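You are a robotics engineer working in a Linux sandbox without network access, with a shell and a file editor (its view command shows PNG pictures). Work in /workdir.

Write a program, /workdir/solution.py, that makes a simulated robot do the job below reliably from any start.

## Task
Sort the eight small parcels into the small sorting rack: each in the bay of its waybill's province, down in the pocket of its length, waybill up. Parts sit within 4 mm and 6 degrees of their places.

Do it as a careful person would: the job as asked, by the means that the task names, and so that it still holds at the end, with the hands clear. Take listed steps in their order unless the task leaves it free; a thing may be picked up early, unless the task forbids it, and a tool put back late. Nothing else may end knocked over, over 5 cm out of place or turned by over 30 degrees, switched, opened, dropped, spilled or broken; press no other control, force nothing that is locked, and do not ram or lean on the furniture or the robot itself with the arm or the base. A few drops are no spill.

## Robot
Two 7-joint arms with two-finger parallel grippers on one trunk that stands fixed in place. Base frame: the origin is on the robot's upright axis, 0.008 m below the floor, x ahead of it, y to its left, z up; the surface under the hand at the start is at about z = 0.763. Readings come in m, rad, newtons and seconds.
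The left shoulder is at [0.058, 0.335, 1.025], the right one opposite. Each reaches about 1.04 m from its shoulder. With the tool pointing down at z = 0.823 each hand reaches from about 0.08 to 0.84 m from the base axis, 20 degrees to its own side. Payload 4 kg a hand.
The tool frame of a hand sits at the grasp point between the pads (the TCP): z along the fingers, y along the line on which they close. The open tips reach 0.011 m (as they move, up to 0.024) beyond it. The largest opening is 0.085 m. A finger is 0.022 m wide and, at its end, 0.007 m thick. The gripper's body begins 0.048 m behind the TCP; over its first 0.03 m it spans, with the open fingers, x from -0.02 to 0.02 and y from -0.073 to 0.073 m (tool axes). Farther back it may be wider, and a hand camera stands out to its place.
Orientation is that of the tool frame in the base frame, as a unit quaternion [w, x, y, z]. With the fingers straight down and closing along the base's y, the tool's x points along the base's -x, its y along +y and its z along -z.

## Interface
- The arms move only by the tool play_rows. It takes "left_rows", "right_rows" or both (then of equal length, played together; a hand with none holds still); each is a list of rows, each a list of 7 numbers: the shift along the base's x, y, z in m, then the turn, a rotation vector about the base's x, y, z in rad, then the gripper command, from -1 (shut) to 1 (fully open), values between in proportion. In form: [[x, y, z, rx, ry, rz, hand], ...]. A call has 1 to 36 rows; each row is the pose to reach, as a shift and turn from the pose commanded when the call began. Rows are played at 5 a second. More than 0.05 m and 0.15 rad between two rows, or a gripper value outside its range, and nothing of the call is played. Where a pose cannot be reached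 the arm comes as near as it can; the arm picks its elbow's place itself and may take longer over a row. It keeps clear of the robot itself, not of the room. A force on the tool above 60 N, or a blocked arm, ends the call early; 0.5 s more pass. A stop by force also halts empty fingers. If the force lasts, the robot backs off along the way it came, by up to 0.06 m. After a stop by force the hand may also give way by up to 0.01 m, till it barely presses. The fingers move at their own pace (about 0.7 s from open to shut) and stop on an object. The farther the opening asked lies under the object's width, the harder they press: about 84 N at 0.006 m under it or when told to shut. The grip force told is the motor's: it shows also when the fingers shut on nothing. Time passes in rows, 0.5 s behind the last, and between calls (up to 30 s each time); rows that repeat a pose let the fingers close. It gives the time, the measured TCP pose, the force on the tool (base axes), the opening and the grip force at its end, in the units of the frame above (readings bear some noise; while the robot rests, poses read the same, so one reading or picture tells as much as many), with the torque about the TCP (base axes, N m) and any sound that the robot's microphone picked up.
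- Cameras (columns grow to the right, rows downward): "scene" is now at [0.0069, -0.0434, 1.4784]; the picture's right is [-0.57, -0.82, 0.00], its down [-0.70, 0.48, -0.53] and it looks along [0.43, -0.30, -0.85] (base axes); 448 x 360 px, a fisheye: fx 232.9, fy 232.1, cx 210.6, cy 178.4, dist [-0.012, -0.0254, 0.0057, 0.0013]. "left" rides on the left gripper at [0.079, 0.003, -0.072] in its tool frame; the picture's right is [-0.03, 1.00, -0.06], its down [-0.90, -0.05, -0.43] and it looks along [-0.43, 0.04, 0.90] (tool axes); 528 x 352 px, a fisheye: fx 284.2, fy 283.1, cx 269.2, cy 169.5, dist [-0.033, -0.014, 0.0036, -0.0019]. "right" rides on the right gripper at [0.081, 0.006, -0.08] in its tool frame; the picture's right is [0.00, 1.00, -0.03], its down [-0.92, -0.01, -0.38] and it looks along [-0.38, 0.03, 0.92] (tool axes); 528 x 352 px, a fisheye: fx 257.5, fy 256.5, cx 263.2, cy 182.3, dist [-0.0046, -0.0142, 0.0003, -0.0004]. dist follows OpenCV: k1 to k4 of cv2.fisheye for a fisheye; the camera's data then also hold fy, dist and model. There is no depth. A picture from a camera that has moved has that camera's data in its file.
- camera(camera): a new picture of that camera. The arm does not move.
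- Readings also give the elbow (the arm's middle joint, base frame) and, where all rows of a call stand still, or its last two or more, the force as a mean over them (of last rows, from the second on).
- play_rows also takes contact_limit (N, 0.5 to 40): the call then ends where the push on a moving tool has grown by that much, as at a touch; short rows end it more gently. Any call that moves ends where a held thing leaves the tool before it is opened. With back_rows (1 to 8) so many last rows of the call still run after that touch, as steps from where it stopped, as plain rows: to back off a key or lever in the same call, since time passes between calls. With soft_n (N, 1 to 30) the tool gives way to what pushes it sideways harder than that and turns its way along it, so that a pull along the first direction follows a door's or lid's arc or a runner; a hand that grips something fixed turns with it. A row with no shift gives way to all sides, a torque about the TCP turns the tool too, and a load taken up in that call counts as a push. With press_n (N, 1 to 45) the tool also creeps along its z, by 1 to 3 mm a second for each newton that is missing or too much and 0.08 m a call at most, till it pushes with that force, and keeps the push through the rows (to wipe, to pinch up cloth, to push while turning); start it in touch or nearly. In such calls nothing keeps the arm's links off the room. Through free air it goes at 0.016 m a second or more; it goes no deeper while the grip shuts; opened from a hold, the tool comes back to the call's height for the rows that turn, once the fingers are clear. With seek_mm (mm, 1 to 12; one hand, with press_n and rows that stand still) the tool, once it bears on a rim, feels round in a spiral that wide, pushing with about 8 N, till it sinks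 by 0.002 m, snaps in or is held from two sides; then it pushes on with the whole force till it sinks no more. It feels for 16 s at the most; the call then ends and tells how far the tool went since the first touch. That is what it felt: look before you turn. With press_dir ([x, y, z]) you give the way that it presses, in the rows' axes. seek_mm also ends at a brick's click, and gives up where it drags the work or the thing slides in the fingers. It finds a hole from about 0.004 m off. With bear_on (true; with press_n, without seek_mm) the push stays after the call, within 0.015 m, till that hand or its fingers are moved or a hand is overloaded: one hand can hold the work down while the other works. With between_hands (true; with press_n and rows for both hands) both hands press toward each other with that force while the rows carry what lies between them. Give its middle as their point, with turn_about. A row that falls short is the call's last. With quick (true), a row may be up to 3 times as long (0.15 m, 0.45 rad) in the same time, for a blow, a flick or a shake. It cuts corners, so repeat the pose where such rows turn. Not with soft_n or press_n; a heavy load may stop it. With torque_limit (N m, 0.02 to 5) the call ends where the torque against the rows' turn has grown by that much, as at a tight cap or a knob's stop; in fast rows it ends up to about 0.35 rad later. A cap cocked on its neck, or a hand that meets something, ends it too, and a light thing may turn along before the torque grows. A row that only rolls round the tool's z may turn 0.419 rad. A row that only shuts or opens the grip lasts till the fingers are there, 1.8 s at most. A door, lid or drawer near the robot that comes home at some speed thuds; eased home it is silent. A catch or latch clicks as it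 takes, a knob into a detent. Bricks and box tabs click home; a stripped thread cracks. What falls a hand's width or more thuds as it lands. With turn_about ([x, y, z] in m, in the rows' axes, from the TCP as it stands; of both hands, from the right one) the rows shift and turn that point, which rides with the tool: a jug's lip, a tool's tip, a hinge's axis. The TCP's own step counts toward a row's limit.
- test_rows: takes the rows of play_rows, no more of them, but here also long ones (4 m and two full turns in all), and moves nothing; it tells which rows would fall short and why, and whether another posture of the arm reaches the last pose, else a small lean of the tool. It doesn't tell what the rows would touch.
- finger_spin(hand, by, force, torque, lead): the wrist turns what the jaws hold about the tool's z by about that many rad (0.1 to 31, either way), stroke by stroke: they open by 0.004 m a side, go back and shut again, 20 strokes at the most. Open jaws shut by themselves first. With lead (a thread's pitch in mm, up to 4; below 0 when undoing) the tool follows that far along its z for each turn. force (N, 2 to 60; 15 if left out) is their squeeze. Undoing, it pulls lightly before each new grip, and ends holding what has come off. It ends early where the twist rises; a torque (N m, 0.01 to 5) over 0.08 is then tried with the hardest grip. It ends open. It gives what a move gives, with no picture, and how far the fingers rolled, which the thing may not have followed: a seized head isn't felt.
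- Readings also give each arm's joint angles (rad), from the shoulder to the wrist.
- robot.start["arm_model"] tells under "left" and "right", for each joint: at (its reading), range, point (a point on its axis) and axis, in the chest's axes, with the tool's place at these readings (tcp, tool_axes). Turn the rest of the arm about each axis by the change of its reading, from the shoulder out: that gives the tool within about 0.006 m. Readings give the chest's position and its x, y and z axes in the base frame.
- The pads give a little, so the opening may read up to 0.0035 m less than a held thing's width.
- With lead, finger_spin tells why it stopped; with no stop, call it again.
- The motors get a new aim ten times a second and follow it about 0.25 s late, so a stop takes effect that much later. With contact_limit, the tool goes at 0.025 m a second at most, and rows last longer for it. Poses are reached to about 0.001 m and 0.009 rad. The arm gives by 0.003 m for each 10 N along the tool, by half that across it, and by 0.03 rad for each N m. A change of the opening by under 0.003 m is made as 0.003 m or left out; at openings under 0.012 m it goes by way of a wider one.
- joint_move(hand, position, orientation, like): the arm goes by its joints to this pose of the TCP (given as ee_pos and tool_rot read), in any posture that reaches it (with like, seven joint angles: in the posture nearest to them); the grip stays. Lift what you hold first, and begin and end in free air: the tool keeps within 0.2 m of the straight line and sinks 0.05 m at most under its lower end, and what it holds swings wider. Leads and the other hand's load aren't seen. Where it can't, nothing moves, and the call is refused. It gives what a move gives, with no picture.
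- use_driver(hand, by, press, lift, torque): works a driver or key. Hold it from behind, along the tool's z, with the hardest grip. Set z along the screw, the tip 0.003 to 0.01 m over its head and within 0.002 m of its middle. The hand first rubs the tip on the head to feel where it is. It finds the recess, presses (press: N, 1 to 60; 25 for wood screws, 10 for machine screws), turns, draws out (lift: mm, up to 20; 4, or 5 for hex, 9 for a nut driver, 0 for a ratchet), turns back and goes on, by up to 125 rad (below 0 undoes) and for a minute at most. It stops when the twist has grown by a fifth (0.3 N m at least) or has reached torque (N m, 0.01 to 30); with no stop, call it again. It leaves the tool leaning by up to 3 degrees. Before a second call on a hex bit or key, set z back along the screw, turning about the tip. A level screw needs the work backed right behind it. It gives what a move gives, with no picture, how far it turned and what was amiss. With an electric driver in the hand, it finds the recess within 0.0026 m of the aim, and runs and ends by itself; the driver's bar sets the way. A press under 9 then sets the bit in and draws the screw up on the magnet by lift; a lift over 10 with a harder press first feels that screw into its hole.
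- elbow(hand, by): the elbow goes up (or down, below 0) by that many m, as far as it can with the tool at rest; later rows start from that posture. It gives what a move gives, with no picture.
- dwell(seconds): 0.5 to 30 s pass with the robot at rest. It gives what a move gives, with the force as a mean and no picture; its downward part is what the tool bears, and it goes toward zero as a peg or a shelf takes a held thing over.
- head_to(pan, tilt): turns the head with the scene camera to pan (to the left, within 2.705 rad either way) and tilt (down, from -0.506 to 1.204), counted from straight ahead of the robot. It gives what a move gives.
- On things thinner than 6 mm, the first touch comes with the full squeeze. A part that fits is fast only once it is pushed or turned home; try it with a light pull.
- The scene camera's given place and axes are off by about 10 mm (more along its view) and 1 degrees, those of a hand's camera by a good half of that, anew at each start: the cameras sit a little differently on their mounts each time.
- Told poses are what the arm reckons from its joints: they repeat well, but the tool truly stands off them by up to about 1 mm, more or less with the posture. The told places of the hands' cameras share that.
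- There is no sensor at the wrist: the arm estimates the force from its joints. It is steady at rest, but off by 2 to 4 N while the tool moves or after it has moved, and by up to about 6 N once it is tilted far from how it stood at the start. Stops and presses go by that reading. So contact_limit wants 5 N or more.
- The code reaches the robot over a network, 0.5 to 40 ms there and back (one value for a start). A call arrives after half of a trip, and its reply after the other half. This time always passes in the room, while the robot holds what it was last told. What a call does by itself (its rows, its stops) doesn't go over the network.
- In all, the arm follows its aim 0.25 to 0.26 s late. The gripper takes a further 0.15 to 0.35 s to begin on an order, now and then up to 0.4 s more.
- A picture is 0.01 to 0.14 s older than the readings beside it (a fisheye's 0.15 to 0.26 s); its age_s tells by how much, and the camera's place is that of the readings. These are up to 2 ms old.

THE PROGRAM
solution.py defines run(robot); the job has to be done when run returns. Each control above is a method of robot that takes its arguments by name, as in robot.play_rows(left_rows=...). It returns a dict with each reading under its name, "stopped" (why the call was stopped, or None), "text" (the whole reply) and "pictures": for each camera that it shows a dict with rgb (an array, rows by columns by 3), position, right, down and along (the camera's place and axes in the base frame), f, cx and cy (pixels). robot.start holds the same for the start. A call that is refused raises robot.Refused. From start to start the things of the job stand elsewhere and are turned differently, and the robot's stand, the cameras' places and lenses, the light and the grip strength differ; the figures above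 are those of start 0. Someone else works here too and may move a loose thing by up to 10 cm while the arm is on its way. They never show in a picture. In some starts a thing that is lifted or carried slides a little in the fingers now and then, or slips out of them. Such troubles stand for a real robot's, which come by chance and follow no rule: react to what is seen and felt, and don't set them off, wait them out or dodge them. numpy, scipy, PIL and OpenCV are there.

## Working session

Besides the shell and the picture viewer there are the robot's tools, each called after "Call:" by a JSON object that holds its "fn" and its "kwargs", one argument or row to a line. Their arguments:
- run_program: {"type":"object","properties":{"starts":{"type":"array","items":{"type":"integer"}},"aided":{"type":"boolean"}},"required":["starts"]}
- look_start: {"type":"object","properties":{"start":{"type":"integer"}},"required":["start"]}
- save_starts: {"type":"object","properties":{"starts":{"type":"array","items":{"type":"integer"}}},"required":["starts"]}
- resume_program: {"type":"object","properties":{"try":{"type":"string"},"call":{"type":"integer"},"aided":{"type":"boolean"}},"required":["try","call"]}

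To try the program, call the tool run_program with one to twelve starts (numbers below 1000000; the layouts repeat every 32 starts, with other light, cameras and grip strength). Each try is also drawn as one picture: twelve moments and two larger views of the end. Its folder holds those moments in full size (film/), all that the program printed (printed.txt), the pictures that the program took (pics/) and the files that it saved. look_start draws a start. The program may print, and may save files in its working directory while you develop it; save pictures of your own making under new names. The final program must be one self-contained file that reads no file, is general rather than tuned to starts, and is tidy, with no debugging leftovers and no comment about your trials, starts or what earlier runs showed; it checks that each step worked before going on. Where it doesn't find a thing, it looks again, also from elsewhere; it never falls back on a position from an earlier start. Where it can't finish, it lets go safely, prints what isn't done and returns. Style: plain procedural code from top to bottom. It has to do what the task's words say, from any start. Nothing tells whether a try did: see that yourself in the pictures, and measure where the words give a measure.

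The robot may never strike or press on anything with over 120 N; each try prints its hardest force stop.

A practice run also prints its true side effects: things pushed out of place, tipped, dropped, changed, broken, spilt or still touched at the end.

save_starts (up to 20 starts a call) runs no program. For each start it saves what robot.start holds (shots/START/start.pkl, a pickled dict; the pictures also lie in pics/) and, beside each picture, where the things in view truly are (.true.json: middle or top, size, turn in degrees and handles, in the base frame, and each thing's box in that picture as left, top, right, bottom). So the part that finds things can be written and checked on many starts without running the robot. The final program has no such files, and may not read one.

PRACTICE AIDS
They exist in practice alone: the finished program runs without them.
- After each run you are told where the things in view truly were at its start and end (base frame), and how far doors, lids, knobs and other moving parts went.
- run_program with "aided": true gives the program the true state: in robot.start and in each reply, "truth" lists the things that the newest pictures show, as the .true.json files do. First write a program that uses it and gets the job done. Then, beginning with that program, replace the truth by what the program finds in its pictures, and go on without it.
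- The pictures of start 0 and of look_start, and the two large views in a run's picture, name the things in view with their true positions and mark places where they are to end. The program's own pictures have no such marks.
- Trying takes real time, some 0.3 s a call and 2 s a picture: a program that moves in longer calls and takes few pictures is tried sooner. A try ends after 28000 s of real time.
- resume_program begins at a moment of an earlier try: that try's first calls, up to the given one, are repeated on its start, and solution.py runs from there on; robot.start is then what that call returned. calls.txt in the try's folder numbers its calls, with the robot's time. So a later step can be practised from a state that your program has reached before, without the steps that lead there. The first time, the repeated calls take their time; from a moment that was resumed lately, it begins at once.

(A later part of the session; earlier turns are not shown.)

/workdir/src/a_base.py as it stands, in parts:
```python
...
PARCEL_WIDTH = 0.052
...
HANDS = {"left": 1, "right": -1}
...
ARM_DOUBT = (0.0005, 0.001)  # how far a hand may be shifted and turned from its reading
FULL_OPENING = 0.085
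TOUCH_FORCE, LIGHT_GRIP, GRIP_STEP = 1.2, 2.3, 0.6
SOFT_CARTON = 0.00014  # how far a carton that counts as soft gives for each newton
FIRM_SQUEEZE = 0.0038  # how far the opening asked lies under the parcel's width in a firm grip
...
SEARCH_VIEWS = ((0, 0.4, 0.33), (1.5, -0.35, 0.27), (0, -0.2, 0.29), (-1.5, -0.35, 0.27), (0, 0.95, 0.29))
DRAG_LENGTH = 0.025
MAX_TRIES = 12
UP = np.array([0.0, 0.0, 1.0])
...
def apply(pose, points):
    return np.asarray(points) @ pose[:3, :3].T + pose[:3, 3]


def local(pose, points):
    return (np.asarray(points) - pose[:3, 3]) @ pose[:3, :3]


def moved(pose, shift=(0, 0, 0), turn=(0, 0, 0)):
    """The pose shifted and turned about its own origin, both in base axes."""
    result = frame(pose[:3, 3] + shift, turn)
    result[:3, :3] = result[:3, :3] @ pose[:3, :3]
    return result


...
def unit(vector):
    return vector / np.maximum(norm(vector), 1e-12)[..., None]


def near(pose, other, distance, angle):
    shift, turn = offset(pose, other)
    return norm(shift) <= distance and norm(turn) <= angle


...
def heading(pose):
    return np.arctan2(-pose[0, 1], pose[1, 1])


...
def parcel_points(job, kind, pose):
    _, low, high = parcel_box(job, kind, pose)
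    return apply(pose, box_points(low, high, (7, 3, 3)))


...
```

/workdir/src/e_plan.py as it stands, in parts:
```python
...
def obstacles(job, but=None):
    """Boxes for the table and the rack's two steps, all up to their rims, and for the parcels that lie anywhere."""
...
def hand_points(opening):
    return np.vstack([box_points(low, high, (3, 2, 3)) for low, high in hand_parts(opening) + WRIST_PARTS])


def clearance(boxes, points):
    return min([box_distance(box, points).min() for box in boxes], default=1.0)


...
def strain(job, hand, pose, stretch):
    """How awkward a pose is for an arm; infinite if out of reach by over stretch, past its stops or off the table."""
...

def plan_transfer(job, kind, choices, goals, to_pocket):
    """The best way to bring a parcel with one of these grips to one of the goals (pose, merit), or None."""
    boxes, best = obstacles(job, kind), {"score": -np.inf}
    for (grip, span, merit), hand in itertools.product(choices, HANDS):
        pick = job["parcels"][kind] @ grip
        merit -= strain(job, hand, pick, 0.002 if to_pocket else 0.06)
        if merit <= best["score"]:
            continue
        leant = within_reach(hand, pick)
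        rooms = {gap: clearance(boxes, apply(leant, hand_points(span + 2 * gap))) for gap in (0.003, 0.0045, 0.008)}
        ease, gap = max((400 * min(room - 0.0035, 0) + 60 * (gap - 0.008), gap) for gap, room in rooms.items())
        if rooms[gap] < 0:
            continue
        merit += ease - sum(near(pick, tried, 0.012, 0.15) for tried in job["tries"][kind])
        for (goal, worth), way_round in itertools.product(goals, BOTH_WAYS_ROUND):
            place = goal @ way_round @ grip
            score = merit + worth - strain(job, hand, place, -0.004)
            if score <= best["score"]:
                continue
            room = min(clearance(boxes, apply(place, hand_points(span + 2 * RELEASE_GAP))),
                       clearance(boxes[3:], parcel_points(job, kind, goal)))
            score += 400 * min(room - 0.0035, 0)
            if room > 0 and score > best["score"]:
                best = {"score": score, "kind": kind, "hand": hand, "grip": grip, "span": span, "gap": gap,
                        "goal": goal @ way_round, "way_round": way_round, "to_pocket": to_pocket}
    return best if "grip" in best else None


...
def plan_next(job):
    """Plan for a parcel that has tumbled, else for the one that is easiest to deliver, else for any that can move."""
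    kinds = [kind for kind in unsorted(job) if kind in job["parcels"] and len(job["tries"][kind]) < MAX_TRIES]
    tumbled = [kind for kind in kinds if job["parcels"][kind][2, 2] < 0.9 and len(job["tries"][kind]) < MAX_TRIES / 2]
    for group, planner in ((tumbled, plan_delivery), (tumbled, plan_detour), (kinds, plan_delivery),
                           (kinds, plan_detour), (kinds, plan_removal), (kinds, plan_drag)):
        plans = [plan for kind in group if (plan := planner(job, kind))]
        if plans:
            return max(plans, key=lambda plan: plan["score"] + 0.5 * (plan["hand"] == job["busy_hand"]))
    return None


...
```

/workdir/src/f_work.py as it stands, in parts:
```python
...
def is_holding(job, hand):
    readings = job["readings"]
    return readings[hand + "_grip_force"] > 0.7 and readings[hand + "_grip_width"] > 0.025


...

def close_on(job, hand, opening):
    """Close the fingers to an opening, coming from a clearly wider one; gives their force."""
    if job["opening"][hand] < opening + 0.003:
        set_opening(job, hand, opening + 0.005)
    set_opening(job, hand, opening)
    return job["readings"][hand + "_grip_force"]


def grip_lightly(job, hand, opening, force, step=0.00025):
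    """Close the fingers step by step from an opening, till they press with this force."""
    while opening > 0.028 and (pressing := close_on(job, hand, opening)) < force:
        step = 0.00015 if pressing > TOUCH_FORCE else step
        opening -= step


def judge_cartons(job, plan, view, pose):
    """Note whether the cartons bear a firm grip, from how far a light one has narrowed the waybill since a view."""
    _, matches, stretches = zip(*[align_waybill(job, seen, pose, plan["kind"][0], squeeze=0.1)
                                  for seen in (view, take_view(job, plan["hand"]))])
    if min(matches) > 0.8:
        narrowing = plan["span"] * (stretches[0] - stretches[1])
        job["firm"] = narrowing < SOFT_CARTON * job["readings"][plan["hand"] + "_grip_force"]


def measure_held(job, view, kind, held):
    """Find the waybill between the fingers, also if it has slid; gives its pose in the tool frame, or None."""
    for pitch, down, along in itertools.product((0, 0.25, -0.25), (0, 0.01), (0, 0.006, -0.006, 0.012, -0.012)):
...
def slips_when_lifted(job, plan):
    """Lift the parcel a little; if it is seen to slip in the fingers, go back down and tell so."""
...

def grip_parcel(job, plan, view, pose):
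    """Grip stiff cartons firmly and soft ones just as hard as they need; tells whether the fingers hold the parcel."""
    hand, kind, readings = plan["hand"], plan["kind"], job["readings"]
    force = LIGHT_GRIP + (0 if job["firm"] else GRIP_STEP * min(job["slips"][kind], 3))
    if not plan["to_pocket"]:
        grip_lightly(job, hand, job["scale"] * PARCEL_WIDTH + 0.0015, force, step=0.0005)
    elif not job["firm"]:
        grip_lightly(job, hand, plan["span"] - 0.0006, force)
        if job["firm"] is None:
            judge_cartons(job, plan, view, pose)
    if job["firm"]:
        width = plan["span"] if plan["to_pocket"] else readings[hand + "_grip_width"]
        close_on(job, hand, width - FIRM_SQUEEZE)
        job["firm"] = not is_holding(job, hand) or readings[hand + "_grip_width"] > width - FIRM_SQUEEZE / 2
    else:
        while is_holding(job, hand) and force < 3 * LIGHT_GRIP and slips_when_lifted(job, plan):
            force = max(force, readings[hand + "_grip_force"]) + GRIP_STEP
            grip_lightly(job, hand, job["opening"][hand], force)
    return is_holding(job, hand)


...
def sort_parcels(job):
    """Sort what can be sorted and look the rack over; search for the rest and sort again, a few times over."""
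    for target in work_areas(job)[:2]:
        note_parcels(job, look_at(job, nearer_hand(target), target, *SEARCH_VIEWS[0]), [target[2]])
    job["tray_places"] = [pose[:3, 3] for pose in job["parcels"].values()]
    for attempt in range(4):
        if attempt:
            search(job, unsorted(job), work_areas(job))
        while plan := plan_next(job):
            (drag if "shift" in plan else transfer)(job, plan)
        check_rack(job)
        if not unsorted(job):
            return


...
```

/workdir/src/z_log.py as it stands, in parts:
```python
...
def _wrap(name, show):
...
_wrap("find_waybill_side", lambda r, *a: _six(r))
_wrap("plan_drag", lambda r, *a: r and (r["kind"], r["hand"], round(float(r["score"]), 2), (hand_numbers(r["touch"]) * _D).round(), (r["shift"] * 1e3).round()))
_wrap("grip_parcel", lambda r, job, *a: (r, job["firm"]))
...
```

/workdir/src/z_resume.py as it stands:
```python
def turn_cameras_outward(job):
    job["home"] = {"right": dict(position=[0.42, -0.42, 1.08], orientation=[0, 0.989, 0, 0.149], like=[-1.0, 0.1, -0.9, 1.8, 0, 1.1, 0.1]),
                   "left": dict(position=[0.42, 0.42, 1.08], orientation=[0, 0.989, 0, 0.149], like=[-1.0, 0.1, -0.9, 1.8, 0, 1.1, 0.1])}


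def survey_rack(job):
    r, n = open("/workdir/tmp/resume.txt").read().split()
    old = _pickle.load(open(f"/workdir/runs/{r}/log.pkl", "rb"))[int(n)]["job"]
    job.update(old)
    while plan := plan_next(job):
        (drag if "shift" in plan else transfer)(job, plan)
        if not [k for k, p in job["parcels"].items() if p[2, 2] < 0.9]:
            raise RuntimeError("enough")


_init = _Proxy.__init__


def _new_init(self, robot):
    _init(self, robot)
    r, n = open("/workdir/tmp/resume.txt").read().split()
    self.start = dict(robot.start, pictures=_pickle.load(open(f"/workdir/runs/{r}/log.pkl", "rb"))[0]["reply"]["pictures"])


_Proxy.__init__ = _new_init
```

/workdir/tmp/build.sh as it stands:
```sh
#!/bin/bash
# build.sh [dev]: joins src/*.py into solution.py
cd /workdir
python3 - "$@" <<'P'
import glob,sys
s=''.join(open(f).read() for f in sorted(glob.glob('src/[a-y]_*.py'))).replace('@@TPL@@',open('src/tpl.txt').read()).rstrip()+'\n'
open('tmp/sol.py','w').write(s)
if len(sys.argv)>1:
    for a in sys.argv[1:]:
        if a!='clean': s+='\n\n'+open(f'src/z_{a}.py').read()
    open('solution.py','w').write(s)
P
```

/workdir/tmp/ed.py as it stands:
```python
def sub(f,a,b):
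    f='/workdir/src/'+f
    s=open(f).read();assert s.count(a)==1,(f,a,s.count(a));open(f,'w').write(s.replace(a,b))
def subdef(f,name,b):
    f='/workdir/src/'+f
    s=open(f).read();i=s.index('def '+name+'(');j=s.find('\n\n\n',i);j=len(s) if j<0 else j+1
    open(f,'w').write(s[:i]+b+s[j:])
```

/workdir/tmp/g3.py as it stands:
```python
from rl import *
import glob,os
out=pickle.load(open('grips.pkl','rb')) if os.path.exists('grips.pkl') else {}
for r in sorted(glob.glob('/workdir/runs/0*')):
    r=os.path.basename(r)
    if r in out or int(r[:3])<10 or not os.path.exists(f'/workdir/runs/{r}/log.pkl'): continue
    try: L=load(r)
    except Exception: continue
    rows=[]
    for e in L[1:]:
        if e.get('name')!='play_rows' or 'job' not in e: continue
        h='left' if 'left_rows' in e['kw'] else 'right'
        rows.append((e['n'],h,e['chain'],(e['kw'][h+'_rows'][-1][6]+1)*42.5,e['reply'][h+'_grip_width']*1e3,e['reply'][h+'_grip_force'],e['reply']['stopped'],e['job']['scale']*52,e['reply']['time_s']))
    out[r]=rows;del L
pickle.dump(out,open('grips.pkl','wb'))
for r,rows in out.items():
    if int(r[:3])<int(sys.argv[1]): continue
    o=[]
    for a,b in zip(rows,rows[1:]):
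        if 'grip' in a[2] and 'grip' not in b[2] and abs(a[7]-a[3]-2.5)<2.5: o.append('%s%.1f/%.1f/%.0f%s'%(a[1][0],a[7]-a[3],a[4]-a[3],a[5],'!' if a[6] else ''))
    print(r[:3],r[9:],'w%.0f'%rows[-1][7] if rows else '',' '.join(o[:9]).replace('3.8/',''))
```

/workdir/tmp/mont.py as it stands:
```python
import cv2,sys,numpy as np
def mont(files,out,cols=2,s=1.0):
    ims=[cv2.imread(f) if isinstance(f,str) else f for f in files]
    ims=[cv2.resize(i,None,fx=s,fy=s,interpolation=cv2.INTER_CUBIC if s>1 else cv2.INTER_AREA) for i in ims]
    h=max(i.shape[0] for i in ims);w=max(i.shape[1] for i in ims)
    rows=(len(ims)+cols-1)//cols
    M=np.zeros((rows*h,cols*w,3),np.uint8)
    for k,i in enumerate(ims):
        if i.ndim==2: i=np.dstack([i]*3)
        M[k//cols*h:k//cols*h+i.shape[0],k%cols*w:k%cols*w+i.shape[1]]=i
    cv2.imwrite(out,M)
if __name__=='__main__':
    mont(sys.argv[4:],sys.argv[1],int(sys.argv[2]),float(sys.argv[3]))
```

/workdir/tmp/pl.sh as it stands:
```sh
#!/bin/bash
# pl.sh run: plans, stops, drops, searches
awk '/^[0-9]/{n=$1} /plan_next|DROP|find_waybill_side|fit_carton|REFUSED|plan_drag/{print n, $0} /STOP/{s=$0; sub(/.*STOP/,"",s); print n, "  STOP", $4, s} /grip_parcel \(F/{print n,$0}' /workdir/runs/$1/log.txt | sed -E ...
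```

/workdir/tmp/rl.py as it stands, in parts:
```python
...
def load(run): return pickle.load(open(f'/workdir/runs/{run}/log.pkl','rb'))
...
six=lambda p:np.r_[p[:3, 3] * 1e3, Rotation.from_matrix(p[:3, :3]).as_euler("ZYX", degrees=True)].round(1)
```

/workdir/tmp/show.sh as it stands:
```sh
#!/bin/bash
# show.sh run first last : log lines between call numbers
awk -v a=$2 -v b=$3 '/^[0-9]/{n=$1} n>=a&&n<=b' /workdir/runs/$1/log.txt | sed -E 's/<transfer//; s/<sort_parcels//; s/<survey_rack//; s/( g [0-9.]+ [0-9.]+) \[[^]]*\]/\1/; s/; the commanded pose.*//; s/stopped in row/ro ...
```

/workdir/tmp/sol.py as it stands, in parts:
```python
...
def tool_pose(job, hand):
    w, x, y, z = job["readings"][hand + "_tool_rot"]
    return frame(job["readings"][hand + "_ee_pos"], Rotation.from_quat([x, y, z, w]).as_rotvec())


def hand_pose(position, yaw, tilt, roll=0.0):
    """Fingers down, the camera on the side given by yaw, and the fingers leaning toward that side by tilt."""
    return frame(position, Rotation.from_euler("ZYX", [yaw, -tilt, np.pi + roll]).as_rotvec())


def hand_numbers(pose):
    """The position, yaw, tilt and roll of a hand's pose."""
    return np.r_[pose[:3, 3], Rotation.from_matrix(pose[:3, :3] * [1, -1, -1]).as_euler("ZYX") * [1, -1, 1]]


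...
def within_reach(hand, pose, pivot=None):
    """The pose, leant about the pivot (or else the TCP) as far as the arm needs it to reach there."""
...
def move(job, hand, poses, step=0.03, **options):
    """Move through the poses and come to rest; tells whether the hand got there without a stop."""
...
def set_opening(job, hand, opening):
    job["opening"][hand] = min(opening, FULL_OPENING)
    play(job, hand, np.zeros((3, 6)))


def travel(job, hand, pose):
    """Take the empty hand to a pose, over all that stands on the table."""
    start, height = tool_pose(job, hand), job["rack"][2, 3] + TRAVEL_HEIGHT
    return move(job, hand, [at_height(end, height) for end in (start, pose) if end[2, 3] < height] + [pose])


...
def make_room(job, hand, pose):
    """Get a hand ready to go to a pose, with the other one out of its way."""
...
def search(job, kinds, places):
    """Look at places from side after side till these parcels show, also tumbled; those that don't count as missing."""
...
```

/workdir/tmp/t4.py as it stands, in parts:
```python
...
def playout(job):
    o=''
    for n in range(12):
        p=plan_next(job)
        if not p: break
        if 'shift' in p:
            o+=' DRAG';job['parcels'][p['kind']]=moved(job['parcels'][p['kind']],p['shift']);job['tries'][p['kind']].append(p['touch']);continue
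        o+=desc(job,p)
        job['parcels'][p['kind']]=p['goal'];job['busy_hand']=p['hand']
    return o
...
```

```bash
cd /workdir/tmp && ./pl.sh 041_start128 | head -40; cat rl.py sv.py
```

```text
61 STOP move<lower_into_pocket<transfer<sort_parcels  2  contact
73 STOP move<carry<transfer<sort_parcels  17  the held thing left the tool
95 STOP move<lower_into_pocket<transfer<sort_parcels  4  contact
161 STOP move<carry<transfer<sort_parcels  5  the held thing left the tool
193 STOP move<carry<transfer<sort_parcels  7  the held thing left the tool
220 plan_drag SHAs right -0.0 [685 -389 880 0 0 0] [0 -25 0]
220 False
235 fit_carton [698.9 -362.1 793.7 174.4 0 83.9] 0.24
235 find_waybill_side [699.2 -359.1 766.5 174.4 0 173.9]
235 plan_drag SHAs right -0.0 [699 -362 848 0 0 0] [0 -25 0]
235 False
252 fit_carton [699.4 -364.1 791 165.2 0 -90.1] 0.25
252 find_waybill_side [699.4 -364.1 763.6 165.2 0 179.9]
252 plan_drag SHAs right -0.0 [699 -364 842 0 0 0] [13 -22 0]
252 False
269 fit_carton [699.9 -364.5 791.1 -15.2 -0.1 -89.9] 0.25
269 find_waybill_side [699.9 -364.4 763.7 -15.2 -0.1 -179.9]
269 plan_drag SHAs right -0.0 [700 -364 842 0 0 0] [13 -22 0]
269 False
286 fit_carton [699.9 -363.7 790.7 162.3 0.1 179.2] 0.25
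286 find_waybill_side [700.1 -363.4 763.3 162.3 0.1 179.2]
286 plan_drag SHAs right -0.0 [700 -364 842 0 0 0] [13 -22 0]
286 False
303 fit_carton [698.6 -363.1 792.5 -14.9 -0.1 -86.8] 0.25
303 find_waybill_side [699.1 -361.6 765.1 -14.9 -0.1 -176.8]
303 plan_drag SHAs right -0.0 [699 -363 845 0 0 0] [13 -22 0]
303 False
320 fit_carton [698.9 -362.9 792 -15.8 0.1 92 ] 0.25
320 find_waybill_side [699.1 -362 764.6 -15.8 0.1 -178 ]
320 plan_drag SHAs right -0.0 [699 -363 844 0 0 0] [13 -22 0]
320 False
337 fit_carton [699.5 -364 790.3 164.7 0.1 0 ] 0.27
337 find_waybill_side [699.6 -364.1 762.9 164.7 0.1 -180 ]
337 plan_drag SHAs right -0.0 [700 -364 841 0 0 0] [13 -22 0]
337 False
354 fit_carton [699.9 -363.4 790.5 175.9 0 179.3] 0.24
354 find_waybill_side [699.9 -363.1 763.1 175.9 0 179.3]
354 plan_drag SHAs right -0.0 [700 -363 842 0 0 0] [0 -25 0]
354 False
371 fit_carton [700.1 -363.9 790.3 163.9 0.1 -0.2] 0.26
import pickle,sys,time
from sol import *
from mont import mont
np.set_printoptions(suppress=True,linewidth=200,precision=1)
ID={('short',42):'JIANGSU',('short',44):'ZHEJIANG',('short',46):'HENAN',('short',48):'SHANDONG',('long',36):'SHANDONG',('long',38):'JIANGSU',('long',40):'ZHEJIANG',('long',42):'HENAN'}
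def load(run): return pickle.load(open(f'/workdir/runs/{run}/log.pkl','rb'))
def view_of(e,job=None):
    job=job or e['job'];h=e['kw']['camera']
    return make_view(job,h,e['reply']['pictures'][h],tool_pose({'readings':e['last']},h),e['last'][h+'_grip_width'])
def true_rack(L):
    for e in L:
        for t in e['reply'].get('truth') or []:
            if 'rack' in t['name']: return frame([*t['centre'][:2],t['foot_top_z'][0]],UP*np.radians(t['yaw']+90)),(t['size'][0]+t['size'][1])/.63
def kind_of(t,k):
    ln=t['name'].split()[0];key=min([q for q in ID if q[0]==ln],key=lambda q:abs(q[1]-t['size'][2]/k*1e3));return ID[key],ln
def draw(e,job=None,v=None,rack=True,extra={}):
    job=job or e['job'];v=v or view_of(e,job);im=cv2.resize(np.asarray(v['lens']['rgb'])[...,::-1],None,fx=2,fy=2,interpolation=cv2.INTER_CUBIC)
    im=(255*(im/255)**.7).astype(np.uint8)
    if rack:
        for p in visible_edges(job,v)[1]: cv2.circle(im,tuple(np.rint(p*2+.5).astype(int)),1,(0,0,255),-1)
    for k,p in {**job['parcels'],**extra}.items():
        for q in project(job,v,np.vstack([apply(p,box_points(*parcel_box(job,k,p)[1:],c)) for c in((12,2,2),(2,7,2),(2,2,5))])): cv2.circle(im,tuple(np.rint(q*2+.5).astype(int)),1,(0,255,0),-1)
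    return im
if __name__=='__main__':
    L=load(sys.argv[1]);ns=[int(a) for a in sys.argv[3:]]
    mont([draw(L[n]) for n in ns],'a.png',2 if len(ns)<=4 else 3,float(sys.argv[2])/2)
six=lambda p:np.r_[p[:3, 3] * 1e3, Rotation.from_matrix(p[:3, :3]).as_euler("ZYX", degrees=True)].round(1)
from rl import *
ims=[]
for a in sys.argv[3:]:
    r,ns,last=(a.split(':')+[None])[:3];L=load(r)
    for n in map(int,ns.split(',')):
        n+=L[n]['name']!='camera'
        ims.append(draw(L[n],L[int(last)]['job'] if last else None,rack=False))
mont(ims,'a.png',int(sys.argv[1]),float(sys.argv[2])/2)
```

View /workdir/runs/041_start128/film.png

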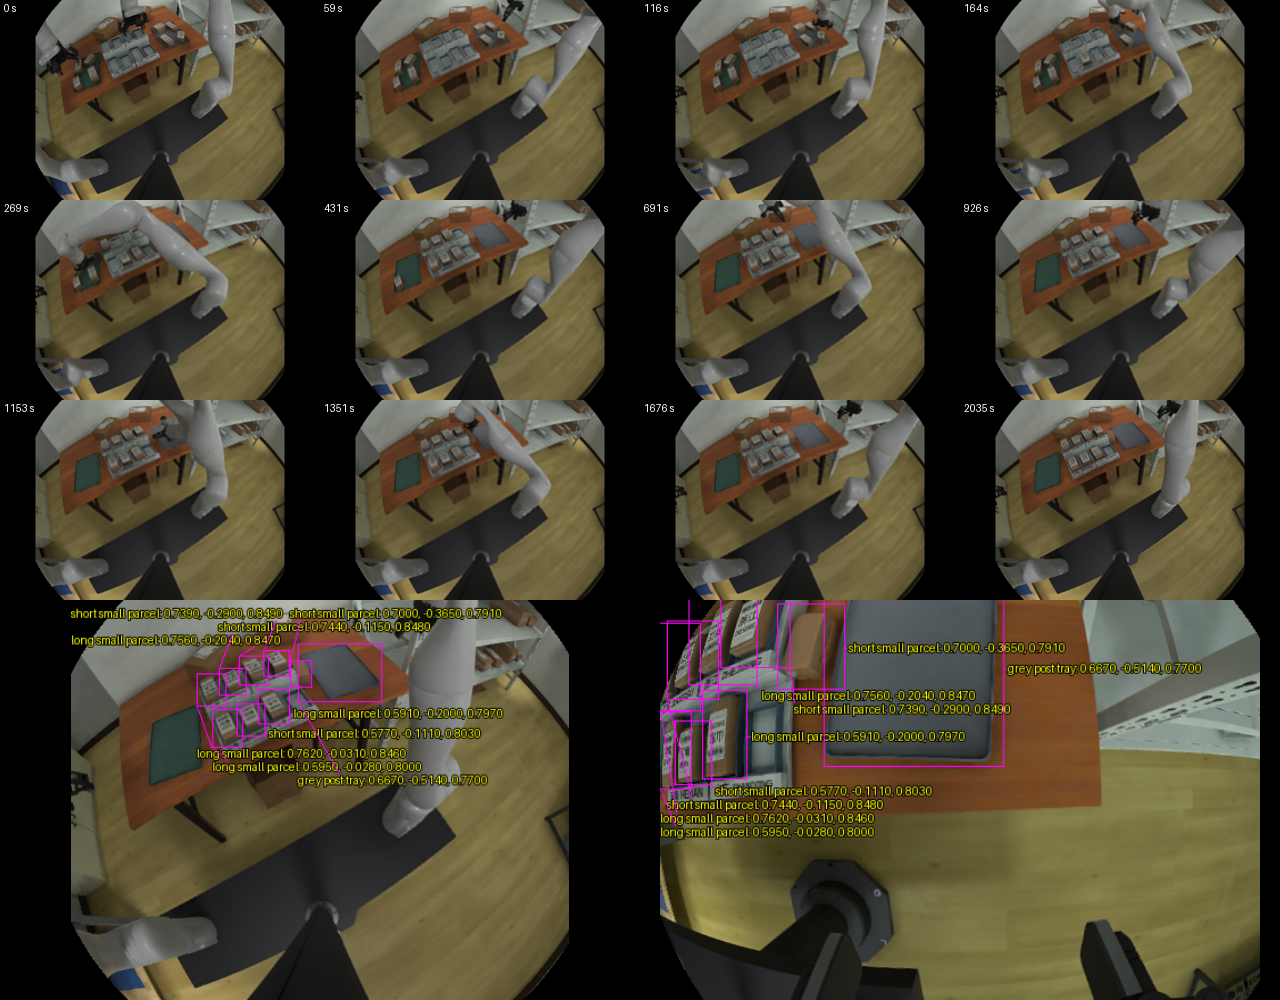

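```bash
cd /workdir && cp -r src bak/src4 && cd tmp && python3 - <<'P'
from ed import *
subdef('e_plan.py','plan_drag','''def plan_push(job, kind):
    """Plan to push a hemmed-in parcel along or across the table with the shut fingers, till its top stands freer."""
    boxes, body = obstacles(job, kind)[1:], parcel_points(job, kind, job["parcels"][kind])
    middle = np.r_[body.mean(0)[:2], max(body[:, 2].max(), job["rack"][2, 3] + 0.045)]
    top, best = np.c_[body[:, :2], np.maximum(body[:, 2], middle[2] - 0.012)], {"score": -3}
    for axis, sense, length in itertools.product(job["rack"].T[:2, :3], (1, -1), (0.03, 0.06, 0.09, 0.12, 0.15)):
        way = sense * axis
        shifts = np.linspace(0, length, 6)[:, None, None] * way
        gain = min(clearance(boxes, top + length * way), 0.02) - clearance(boxes, top)
        blocked = clearance(boxes, body + shifts) < min(clearance(boxes, body), 0) - 0.005
        if gain < 0.003 or blocked or (abs(local(job["rack"], middle + length * way))[:2] > [0.11, 0.42]).any():
            continue
        behind = middle - (((middle - body) @ way).max() + 0.02) * way
        for hand, quarters, tilt in itertools.product(HANDS, (-1, 0, 1), (0, 0.3, -0.3)):
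            start = within_reach(hand, hand_pose(behind, heading(job["rack"]) + quarters * np.pi / 2, tilt))
            fingers = apply(start, hand_points(0))
            room = min(clearance(obstacles(job), fingers), clearance(boxes, fingers + shifts))
            score = (100 * gain - 5 * length + 400 * min(room - 0.006, 0) - strain(job, hand, start, 0)
                     - times_tried(job, kind, start))
            if room > 0 and score > best["score"]:
                best = {"score": score, "kind": kind, "hand": hand, "start": start, "shift": (length + 0.008) * way}
    return best if "shift" in best else None
''')
sub('e_plan.py','(kinds, plan_drag)','(kinds, plan_push)')
sub('e_plan.py','merit += ease - sum(near(pick, tried, 0.012, 0.15) for tried in job["tries"][kind])','merit += ease - times_tried(job, kind, pick)')
sub('e_plan.py','def plan_transfer(','''def times_tried(job, kind, pose):
    return sum(near(pose, tried, 0.012, 0.15) for tried in job["tries"][kind])


def plan_transfer(''')
subdef('f_work.py','drag','''def push(job, plan):
    """Lower the shut fingers beside the parcel, push it gently along, and see where it is afterward."""
    hand, kind, start = plan["hand"], plan["kind"], plan["start"]
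    job["tries"][kind].append(start)
    make_room(job, hand, start)
    job["opening"][hand] = 0.0
    if travel(job, hand, moved(start, 0.09 * UP)):
        move(job, hand, [start, start, moved(start, plan["shift"])], contact_limit=7)
        back = moved(tool_pose(job, hand), -0.005 * unit(plan["shift"]))
        move(job, hand, [back, moved(back, 0.09 * UP)], step=0.015)
    search(job, [kind], [job["parcels"][kind][:3, 3] + plan["shift"]])
''')
sub('f_work.py','(drag if "shift"','(push if "shift"')
sub('z_resume.py','(drag if "shift"','(push if "shift"')
sub('a_base.py','DRAG_LENGTH = 0.025\n','')
sub('z_log.py','_wrap("plan_drag"','_wrap("plan_push"')
sub('z_log.py','r["touch"]','r["start"]')

subdef('f_work.py','close_on','''def close_to(job, hand, opening):
    """Close the fingers to an opening, coming from a clearly wider one."""
    if job["opening"][hand] < opening + LEAST_STEP:
        set_opening(job, hand, opening + 0.005)
    set_opening(job, hand, opening)
''')
subdef('f_work.py','grip_lightly','''def grip_lightly(job, hand, opening, force, step=0.00025):
    """Try narrower and narrower openings till the fingers press with this force; gives the last one.

    The fingers go the last stretch by their least step, which they make for a smaller change asked. So the opening
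    asked stays near the parcel's width, and the motor doesn't drive on with its full force.
    """
    readings = job["readings"]
    while True:
        close_to(job, hand, opening + LEAST_STEP)
        before = readings[hand + "_grip_width"]
        for change in (0.0019, 0.0024):
            set_opening(job, hand, before - change)
            if readings[hand + "_grip_width"] < before - 0.0005 or readings[hand + "_grip_force"] > TOUCH_FORCE:
                break
        if readings[hand + "_grip_force"] >= force or opening < 0.028:
            return opening
        opening -= step
''')
subdef('f_work.py','grip_parcel','''def grip_parcel(job, plan, view, pose):
    """Grip stiff cartons firmly and soft ones just as hard as they need; tells whether the fingers hold the parcel."""
    hand, kind, readings = plan["hand"], plan["kind"], job["readings"]
    force, opening = LIGHT_GRIP + (0 if job["firm"] else GRIP_STEP * min(job["slips"][kind], 3)), plan["span"] - 0.0013
    if not plan["to_pocket"]:
        opening = grip_lightly(job, hand, job["scale"] * PARCEL_WIDTH + 0.001, force, step=0.0005)
    elif not job["firm"]:
        opening = grip_lightly(job, hand, opening, force)
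        if job["firm"] is None:
            judge_cartons(job, plan, view, pose)
    if job["firm"]:
        width = plan["span"] if plan["to_pocket"] else readings[hand + "_grip_width"]
        close_to(job, hand, width - FIRM_SQUEEZE)
        job["firm"] = not is_holding(job, hand) or readings[hand + "_grip_width"] > width - FIRM_SQUEEZE / 2
    else:
        while is_holding(job, hand) and force < 3 * LIGHT_GRIP and slips_when_lifted(job, plan):
            force = max(force, readings[hand + "_grip_force"]) + GRIP_STEP
            opening = grip_lightly(job, hand, opening, force)
    return is_holding(job, hand)
''')
sub('a_base.py','FULL_OPENING = 0.085\n','FULL_OPENING, LEAST_STEP = 0.085, 0.003\n')
P
sed -i "s/plan_drag/plan_push/" pl.sh; sed -i "s/p\['touch'\]/p['start']/; s/o+=' DRAG'/o+=' PUSH%s'%(local(job['rack'],job['rack'][:3,3]+p['shift'])[:2]*1e3).round()/" t4.py
cd .. && tmp/build.sh log && cd tmp && python3 - <<'P'
from rl import *
L=load('041_start128')
for n in (221,236,253,270,287):
    job=L[n]['job'];k=('SHANDONG','short');job['tries'][k]=[]
    t0=time.time();p=plan_push(job,k)
    print(n,six(job['parcels'][k]),p and (p['hand'],round(p['score'],2),hand_numbers(p['start'])*[1e3,1e3,1e3,57,57,57],p['shift']*1e3),round(time.time()-t0,2))
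    if p:
        job['parcels'][k]=moved(job['parcels'][k],p['shift']);q=plan_next(job);print('   then',q and (q['kind'],q.get('to_pocket'),round(q['score'],2)))
P
timeout 500 python3 t5.py | cut -c1-170
```

```text
221 [ 696.9 -374.3  835.5  -41.3   -2.4  -43. ] ('right', np.float64(1.5), array([ 765.7, -391.2,  856.7,   -1.6,   -0. ,    0. ]), array([-68. ,   1.9,  -0. ])) 0.4
   then (('SHANDONG', 'short'), True, np.float64(-1.46))
236 [ 699.2 -359.1  766.5  174.4   -0.   173.9] ('right', np.float64(1.23), array([ 767. , -364. ,  824. ,  -91.1,    0. ,    0. ]), array([-127.9,    3.6,   -0. ])) 0.38
   then (('SHANDONG', 'short'), False, np.float64(-4.43))
253 [ 699.4 -364.1  763.6  165.2   -0.   179.9] ('right', np.float64(1.13), array([ 770.7, -366.1,  818.5,  -91.1,    0. ,    0. ]), array([-98. ,   2.7,  -0. ])) 0.43
   then (('SHANDONG', 'short'), False, np.float64(-8.07))
270 [ 699.9 -364.4  763.7  -15.2   -0.1 -179.9] ('right', np.float64(1.14), array([ 771.3, -366.5,  818.6,  -91.1,    0. ,    0. ]), array([-98. ,   2.7,  -0. ])) 0.41
   then (('SHANDONG', 'short'), False, np.float64(-8.26))
287 [ 700.1 -363.4  763.3  162.3    0.1  179.2] ('right', np.float64(1.41), array([ 772.1, -365.7,  818.7,  -91.1,    0. ,    0. ]), array([-98. ,   2.7,  -0. ])) 0.45
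   then (('SHANDONG', 'short'), False, np.float64(-7.5))
0 side 107  r-45>44,y-1o41 r-39 l28 left 0 1.9
1 down 70  r-45>44,y-91o-49 r-39 r20 r20 r20 l20 l20 l20 l20 left 0 1.6
2 end 4  r-39y-134 r20 r20 r20 l20 l20 left 0 0.5
3 side 111  r68>-21,y-1o59 r-47 r20 l20 l20 l20 left 0 0.8
4 down 4  r44y-110>-45,y88o17 r-39 l20 l20 left 0 2.4
5 end 69  l-47y-126 l20 r20 r20 left 0 0.2
6 side 77  r-21>68,y-1s57 l-39 r20 r20 r20 r20 left 0 1.7
7 down 72  r20 r68>-21,y88o52 r-39 r20 r20 r20 l11g4 l20 l28 left 0 3.5
8 end 80  r-47y-110 r20 r20 r20 l20 l20 l20 l20 left 0 1.0
9 side 80  r20 r20 r-21>68,y-1o-20s38 r-47 r20 l20 l20 l20 left 0 3.1
10 down 72  l-68>21,y-91o37 r-39g4 r20 r20 r28 r20 r20 r20 l20 left 0 1.9
11 end 73  l-47y-119 r20 left 0 0.1
12 side 70  r-45>44,y-1o-36r1.7 r-47o-17 r20 l20 l20 l20 r20 left 0 1.3
13 down 80  l68>-21,y88o-57 l-39 l20 left 0 2.0
14 end 44  r-47y106 r20 r20 l20 l20 left 0 0.4
15 side 4  l-21y141>68,y-1 l-47 r20 left 0 2.1
16 down 70  l68>-21,y88o-50 l-47 l20 r20 r20 left 0 0.8
17 end 4  r21>21,y88o-50 r-47 r11 r20 l20 left 0 1.3
18 side 76  r20 r20 r-45y126>44,y-1o-55 r-47 r20 l20 l20 l35 left 0 3.2
19 down 76  r44>-45,y88 r-39 r20 r20g3 r20 r20 l20 left 0 1.3
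20 end 55  l-47y-142 l20 l20 r20 r20 r35 left 0 0.6
21 side 28  l-45y-139>44,y-1o51r2.3 l-39 l20 l20 l20 r20 r20 r20 r11 left 0 1.4
22 down 74  l68y-101>-21,y88o-38 l-47o-18 l20 l20 l20 r20 r20 r28 left 0 1.8
23 end 55  l-47y-117 r20 r20 r20 left 0 0.2
```

```bash
cd /workdir && echo "041_start128 253" > tmp/resume.txt && tmp/build.sh log resume && sed -n 250,256p runs/041_start128/calls.txt | cut -c1-120; tmp/show.sh 041_start128 250 254
```

```text
250 634.7 s play_rows
251 635.4 s play_rows
252 635.4 s camera
253 653.6 s play_rows
254 655.7 s play_rows
255 662.6 s play_rows
256 664.3 s play_rows
250 634.7 r move<travel<look_at<search<drag [536.2 -360.2 934.1] [-0.1 50.6 0.8] F [0.4, -4.4, 2.2] g 0.0851 0.0 
251 635.4 r move<travel<look_at<search<drag [536. -358.5 934.9] [-0.1 50.6 0.8] F [-0.6, -3.8, 1.1] g 0.0851 0.0 
252 PIC right look_at<search<drag 950 175
 note_parcels [HENs, SHAl, ZHEl, JIAs, HENl, ZHEs]
 fit_carton (([699.4, -364.1, 791. , 165.2, -0. , -90.1]), 0.25)
 find_waybill_side [699.4 -364.1 763.6 165.2 -0. 179.9]
 plan_drag ((SHANDONG, short), right, -0.0, ([699., -364., 842., 0., -0., -0.]), ([13., -22., 0.]))
 plan_next False
253 653.6 r move<travel<drag [699.2 -364.1 881.8] [-0.1 -0.3 -0.5] F [-0.6, -2.5, 1.1] g 0.0 67.2 
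254 655.7 r move<drag [699.6 -364.7 852.7] [-0.1 0. -0.1] F [-0.2, -1.0, 1.7] g 0.0 67.0 
```

Call:
{"fn": "resume_program", "kwargs": {
  "try": "041_start128",
  "call": 252,
  "aided": true
}}

```text
start 128: the program ran to its end; ended at 984 s after 128 calls; force stops 0; side effects: none; picture: runs/043_start128/film.png
truly, at the start (base frame, m): long small parcel middle [0.619, 0.13, 0.788], turned 93.0 degrees; short small parcel middle [0.578, -0.559, 0.792], turned -131.0 degrees; short small parcel middle [0.761, 0.123, 0.79], turned -140.0 degrees; long small parcel middle [0.604, -0.444, 0.786], turned 99.0 degrees; short small parcel middle [0.755, -0.476, 0.793], turned -169.0 degrees; long small parcel middle [0.731, -0.57, 0.787], turned 101.0 degrees; long small parcel middle [0.761, 0.222, 0.79], turned -102.0 degrees; short small parcel middle [0.618, 0.261, 0.791], turned -87.0 degrees; small sorting rack middle [0.662, -0.158, 0.803], turned -92.0 degrees; green post tray middle [0.693, 0.175, 0.77], turned -104.0 degrees
truly, at the end (base frame, m): long small parcel middle [0.757, -0.204, 0.847], turned 89.0 degrees; short small parcel middle [0.577, -0.111, 0.803], turned -92.0 degrees; short small parcel middle [0.744, -0.115, 0.848], turned -92.0 degrees; long small parcel middle [0.591, -0.2, 0.797], turned 88.0 degrees; short small parcel middle [0.572, -0.284, 0.804], turned 88.0 degrees; long small parcel middle [0.762, -0.031, 0.846], turned 88.0 degrees; long small parcel middle [0.595, -0.028, 0.8], turned -92.0 degrees; short small parcel middle [0.739, -0.29, 0.849], turned -91.0 degrees; grey post tray middle [0.667, -0.514, 0.77], turned -97.0 degrees
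Stopped: enough
All eight parcels are in their pockets.
```

```bash
cd /workdir && tmp/pl.sh 043_start128; grep -E "push|grip_l|close_to" runs/043_start128/log.txt | grep -v search | sed -E 's/<transfer//; s/<survey_rack//; s/( g [0-9.]+ [0-9.]+) \[[^]]*\]/\1/; s/  +/ /g' | cut -c1-140 | head -36
```

```text
 plan_push SHAs right 1.13 [771 -366 819 -92 0 0] [-98 3 0]
 False
14 fit_carton [613.6 -360.8 791.5 -178.1 -0.4 89.9] 0.35
14 find_waybill_side [613.9 -334.3 791.1 -1.8 0.1 -89.7]
14 SHAs right False -2.6 grip [0 -34 -27] parcel [614 -334 791 -2 0 -90] pick [-2 -22 0] place [-1 68 0]
70 STOP move<set_down<transfer<survey_rack  5  contact
93 REFUSED joint_move unwind<make_room<look_at<search<transfer<survey_rack it found no way there; nothing moved
95 fit_carton [695 -534.5 811.7 77.7 84.5 169.7] 0.42
95 fit_carton [695 -533.9 812.8 77.9 82.3 79 ] 0.24
95 find_waybill_side [692.9 -507.9 813.6 -119.2 -89.5 27.2]
95 SHAs right -0.57 grip [0 0 -5] parcel [693 -508 814 -119 -90 27] pick [88 -47 0] place [-2 43 0]
112 STOP move<lower_into_pocket<transfer<survey_rack  2  contact
117 STOP move<lower_into_pocket<transfer<survey_rack  2  contact
 plan_push (('SHANDONG', 'short'), 'right', 1.13, array([ 771., -366., 819., -92., 0., 0.]), array([-98., 3., -0.]))
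1 647.3 r move<travel<push [ 770.6 -366.4 908.9] [-91.7 0.1 1.9] F [-0.1, -2.9, 2.6] g 0.0 66.8 
2 648.2 r move<travel<push [ 770.8 -365.7 907.3] [-91.6 -0.3 2.2] F [-1.1, -1.2, 1.1] g 0.0 66.7 
3 656.8 r move<push [ 672.1 -363.5 819. ] [-91.6 0.1 -0.1] F [1.1, -1.2, 0.2] g 0.0 66.7 
4 659.1 r move<push [ 677.9 -363.6 909. ] [-91.6 0.1 -0.1] F [0.7, -1.7, -0.2] g 0.0 67.0 
21 732.3 r set_opening<close_to<grip_lightly<grip_parcel [ 613. -361.5 824.6] [ -1.9 -22. 0.3] F [0.6, 0.5, 1.1] g 0.0605 0.0 
22 733.4 r set_opening<grip_lightly<grip_parcel [ 613. -361.5 824.6] [ -1.9 -22. 0.3] F [0.5, 0.6, 1.0] g 0.0605 0.1 
23 734.5 r set_opening<grip_lightly<grip_parcel [ 613. -361.5 824.6] [ -1.9 -22. 0.3] F [0.6, 0.6, 1.0] g 0.0605 0.0 
24 736.0 r set_opening<close_to<grip_lightly<grip_parcel [ 613. -361.5 824.6] [ -1.9 -22. 0.3] F [0.6, 0.5, 1.0] g 0.0651 0.1 
25 738.0 r set_opening<close_to<grip_lightly<grip_parcel [ 613. -361.5 824.6] [ -1.9 -22. 0.3] F [0.5, 0.6, 1.2] g 0.0605 0.0 
26 739.1 r set_opening<grip_lightly<grip_parcel [ 613. -361.5 824.6] [ -1.9 -22. 0.3] F [0.6, 0.5, 1.1] g 0.0605 0.1 
27 740.2 r set_opening<grip_lightly<grip_parcel [ 613. -361.5 824.6] [ -1.9 -22. 0.3] F [0.6, 0.5, 1.0] g 0.0605 0.0 
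28 741.5 r set_opening<close_to<grip_lightly<grip_parcel [ 613. -361.5 824.6] [ -1.9 -22. 0.3] F [0.5, 0.5, 1.1] g 0.0644 0.0 
29 742.8 r set_opening<close_to<grip_lightly<grip_parcel [ 613. -361.5 824.6] [ -1.9 -22. 0.3] F [0.5, 0.5, 1.0] g 0.0592 0.0 
30 744.0 r set_opening<grip_lightly<grip_parcel [ 613. -361.5 824.6] [ -1.9 -22. 0.3] F [0.6, 0.5, 1.0] g 0.0563 0.0 
31 745.5 r set_opening<close_to<grip_lightly<grip_parcel [ 613. -361.5 824.6] [ -1.9 -22. 0.3] F [0.6, 0.6, 1.0] g 0.0644 0.0 
32 747.0 r set_opening<close_to<grip_lightly<grip_parcel [ 613. -361.5 824.6] [ -1.9 -22. 0.3] F [0.6, 0.6, 1.1] g 0.0592 0.1 
33 748.1 r set_opening<grip_lightly<grip_parcel [ 613. -361.5 824.6] [ -1.9 -22. 0.3] F [0.5, 0.6, 1.1] g 0.0563 0.1 
34 749.6 r set_opening<close_to<grip_lightly<grip_parcel [ 613. -361.5 824.6] [ -1.9 -22. 0.3] F [0.5, 0.5, 1.0] g 0.0633 0.1 
35 750.9 r set_opening<close_to<grip_lightly<grip_parcel [ 613. -361.5 824.6] [ -1.9 -22. 0.3] F [0.5, 0.5, 1.0] g 0.0584 0.1 
36 752.1 r set_opening<grip_lightly<grip_parcel [ 613. -361.5 824.6] [ -1.9 -22. 0.3] F [0.6, 0.6, 1.1] g 0.0584 0.0 
37 753.2 r set_opening<grip_lightly<grip_parcel [ 613. -361.5 824.6] [ -1.9 -22. 0.3] F [0.5, 0.5, 1.0] g 0.0553 0.0 
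38 754.5 r set_opening<close_to<grip_lightly<grip_parcel [ 613. -361.5 824.6] [ -1.9 -22. 0.3] F [0.6, 0.6, 0.9] g 0.0633 0.0 
39 755.8 r set_opening<close_to<grip_lightly<grip_parcel [ 613. -361.5 824.6] [ -1.9 -22. 0.3] F [0.6, 0.4, 1.0] g 0.0584 0.0 
40 756.9 r set_opening<grip_lightly<grip_parcel [ 613. -361.5 824.6] [ -1.9 -22. 0.3] F [0.5, 0.5, 1.0] g 0.0584 0.0 
41 758.0 r set_opening<grip_lightly<grip_parcel [ 613. -361.5 824.6] [ -1.9 -22. 0.3] F [0.5, 0.5, 1.1] g 0.0553 0.0 
42 759.4 r set_opening<close_to<grip_lightly<grip_parcel [ 613. -361.5 824.6] [ -1.9 -22. 0.3] F [0.5, 0.5, 1.0] g 0.0623 0.0 
43 760.9 r set_opening<close_to<grip_lightly<grip_parcel [ 613. -361.5 824.6] [ -1.9 -22. 0.3] F [0.6, 0.6, 1.0] g 0.057 0.1 
44 762.0 r set_opening<grip_lightly<grip_parcel [ 613. -361.5 824.6] [ -1.9 -22. 0.3] F [0.5, 0.5, 1.0] g 0.0542 0.1 
45 763.5 r set_opening<close_to<grip_lightly<grip_parcel [ 613. -361.5 824.6] [ -1.9 -22. 0.3] F [0.6, 0.4, 1.1] g 0.0623 0.0 
46 765.0 r set_opening<close_to<grip_lightly<grip_parcel [ 613. -361.5 824.6] [ -1.9 -22. 0.3] F [0.5, 0.3, 1.0] g 0.057 0.1 
47 766.1 r set_opening<grip_lightly<grip_parcel [ 613. -361.6 824.6] [ -1.9 -22. 0.3] F [0.6, 0.5, 1.1] g 0.0542 0.1 
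48 767.7 r set_opening<close_to<grip_lightly<grip_parcel [ 613. -361.6 824.6] [ -1.9 -22. 0.3] F [0.4, 0.5, 1.0] g 0.0612 0.0 
49 769.0 r set_opening<close_to<grip_lightly<grip_parcel [ 613. -361.6 824.6] [ -1.9 -22. 0.3] F [0.5, 0.4, 1.0] g 0.0563 0.1 
50 770.1 r set_opening<grip_lightly<grip_parcel [ 613. -361.6 824.6] [ -1.9 -22. 0.3] F [0.5, 0.5, 1.1] g 0.0563 0.0 
51 771.2 r set_opening<grip_lightly<grip_parcel [ 613. -361.6 824.6] [ -1.9 -22. 0.3] F [0.5, 0.5, 1.2] g 0.0532 0.2 
```

View /workdir/runs/043_start128/film.png

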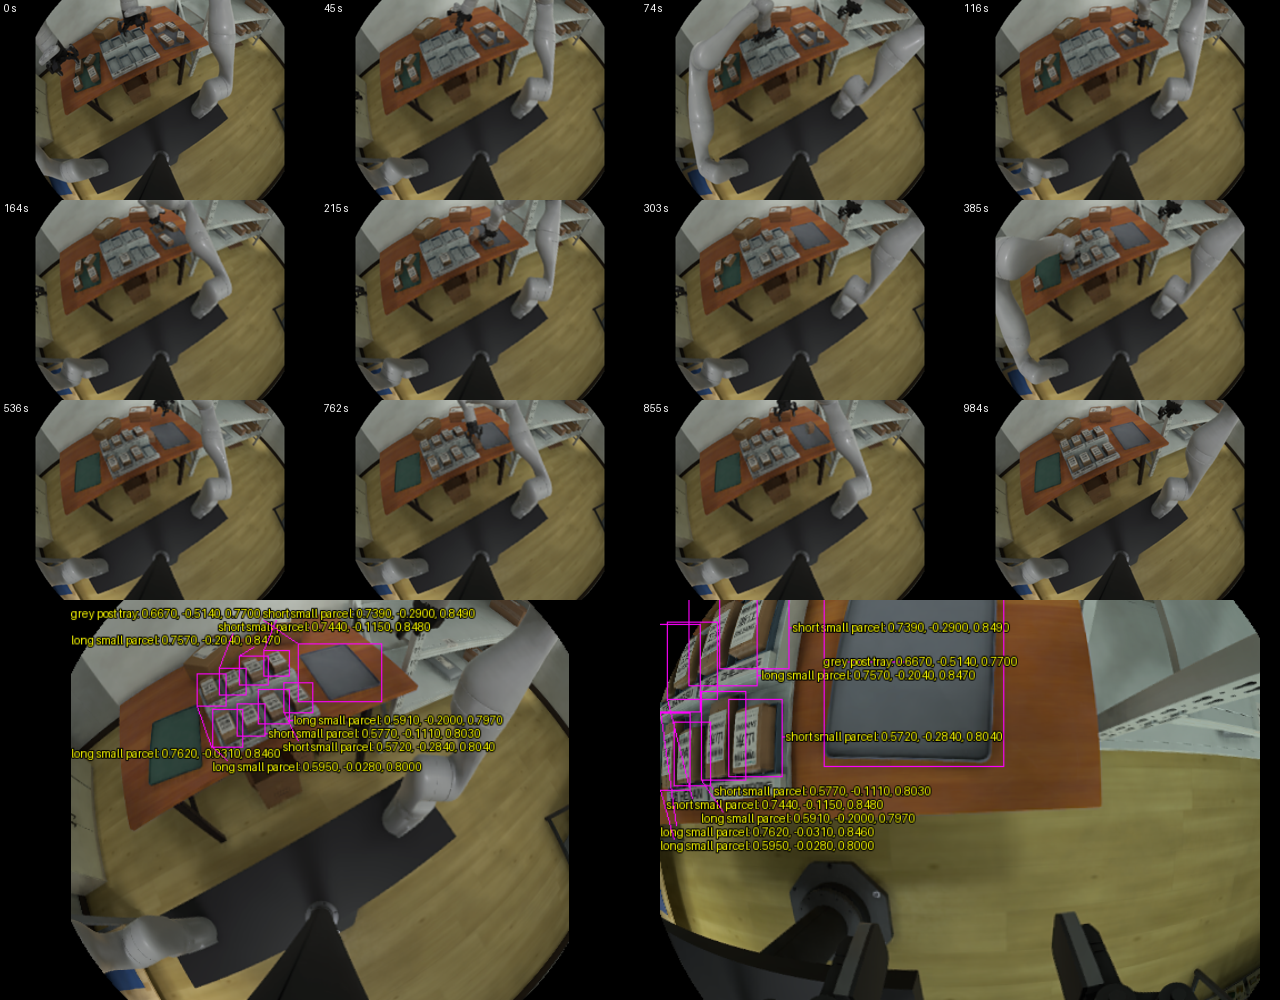

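```bash
cd /workdir/tmp && python3 - <<'P'
from ed import *
sub('f_work.py','(0.0019, 0.0024)','(0.0019, 0.0023, 0.0028)')
P
cd .. && tmp/build.sh log && cd tmp && python3 g3.py 99 && python3 - <<'P'
import pickle
rows=pickle.load(open('grips.pkl','rb'))['043_start128']
print(' | '.join('%.1f %.1f %.0f'%(r[3],r[4],r[5]) for r in rows if 'grip' in r[2]))
P
```

```text
60.4 60.5 0 | 58.6 60.5 0 | 58.1 60.5 0 | 64.9 65.1 0 | 59.9 60.5 0 | 58.6 60.5 0 | 58.1 60.5 0 | 64.4 64.4 0 | 59.4 59.2 0 | 57.3 56.3 0 | 63.9 64.4 0 | 58.9 59.2 0 | 57.3 56.3 0 | 63.4 63.3 0 | 58.4 58.4 0 | 56.5 58.4 0 | 56.0 55.3 0 | 62.9 63.3 0 | 57.9 58.4 0 | 56.5 58.4 0 | 56.0 55.3 0 | 62.4 62.3 0 | 57.4 57.0 0 | 55.1 54.2 0 | 61.9 62.3 0 | 56.9 57.0 0 | 55.1 54.2 0 | 61.4 61.2 0 | 56.4 56.3 0 | 54.4 56.3 0 | 53.9 53.2 0 | 60.9 61.2 0 | 55.9 56.3 0 | 54.4 56.3 0 | 53.9 53.2 0 | 60.4 60.5 0 | 55.4 55.3 0 | 53.4 55.3 0 | 52.9 52.5 0 | 59.9 60.5 0 | 54.9 55.3 0 | 53.4 55.3 0 | 52.9 52.5 0 | 59.4 59.2 0 | 54.4 54.2 0 | 52.3 52.2 3 | 48.4 51.1 25 | 52.6 55.6 22
```

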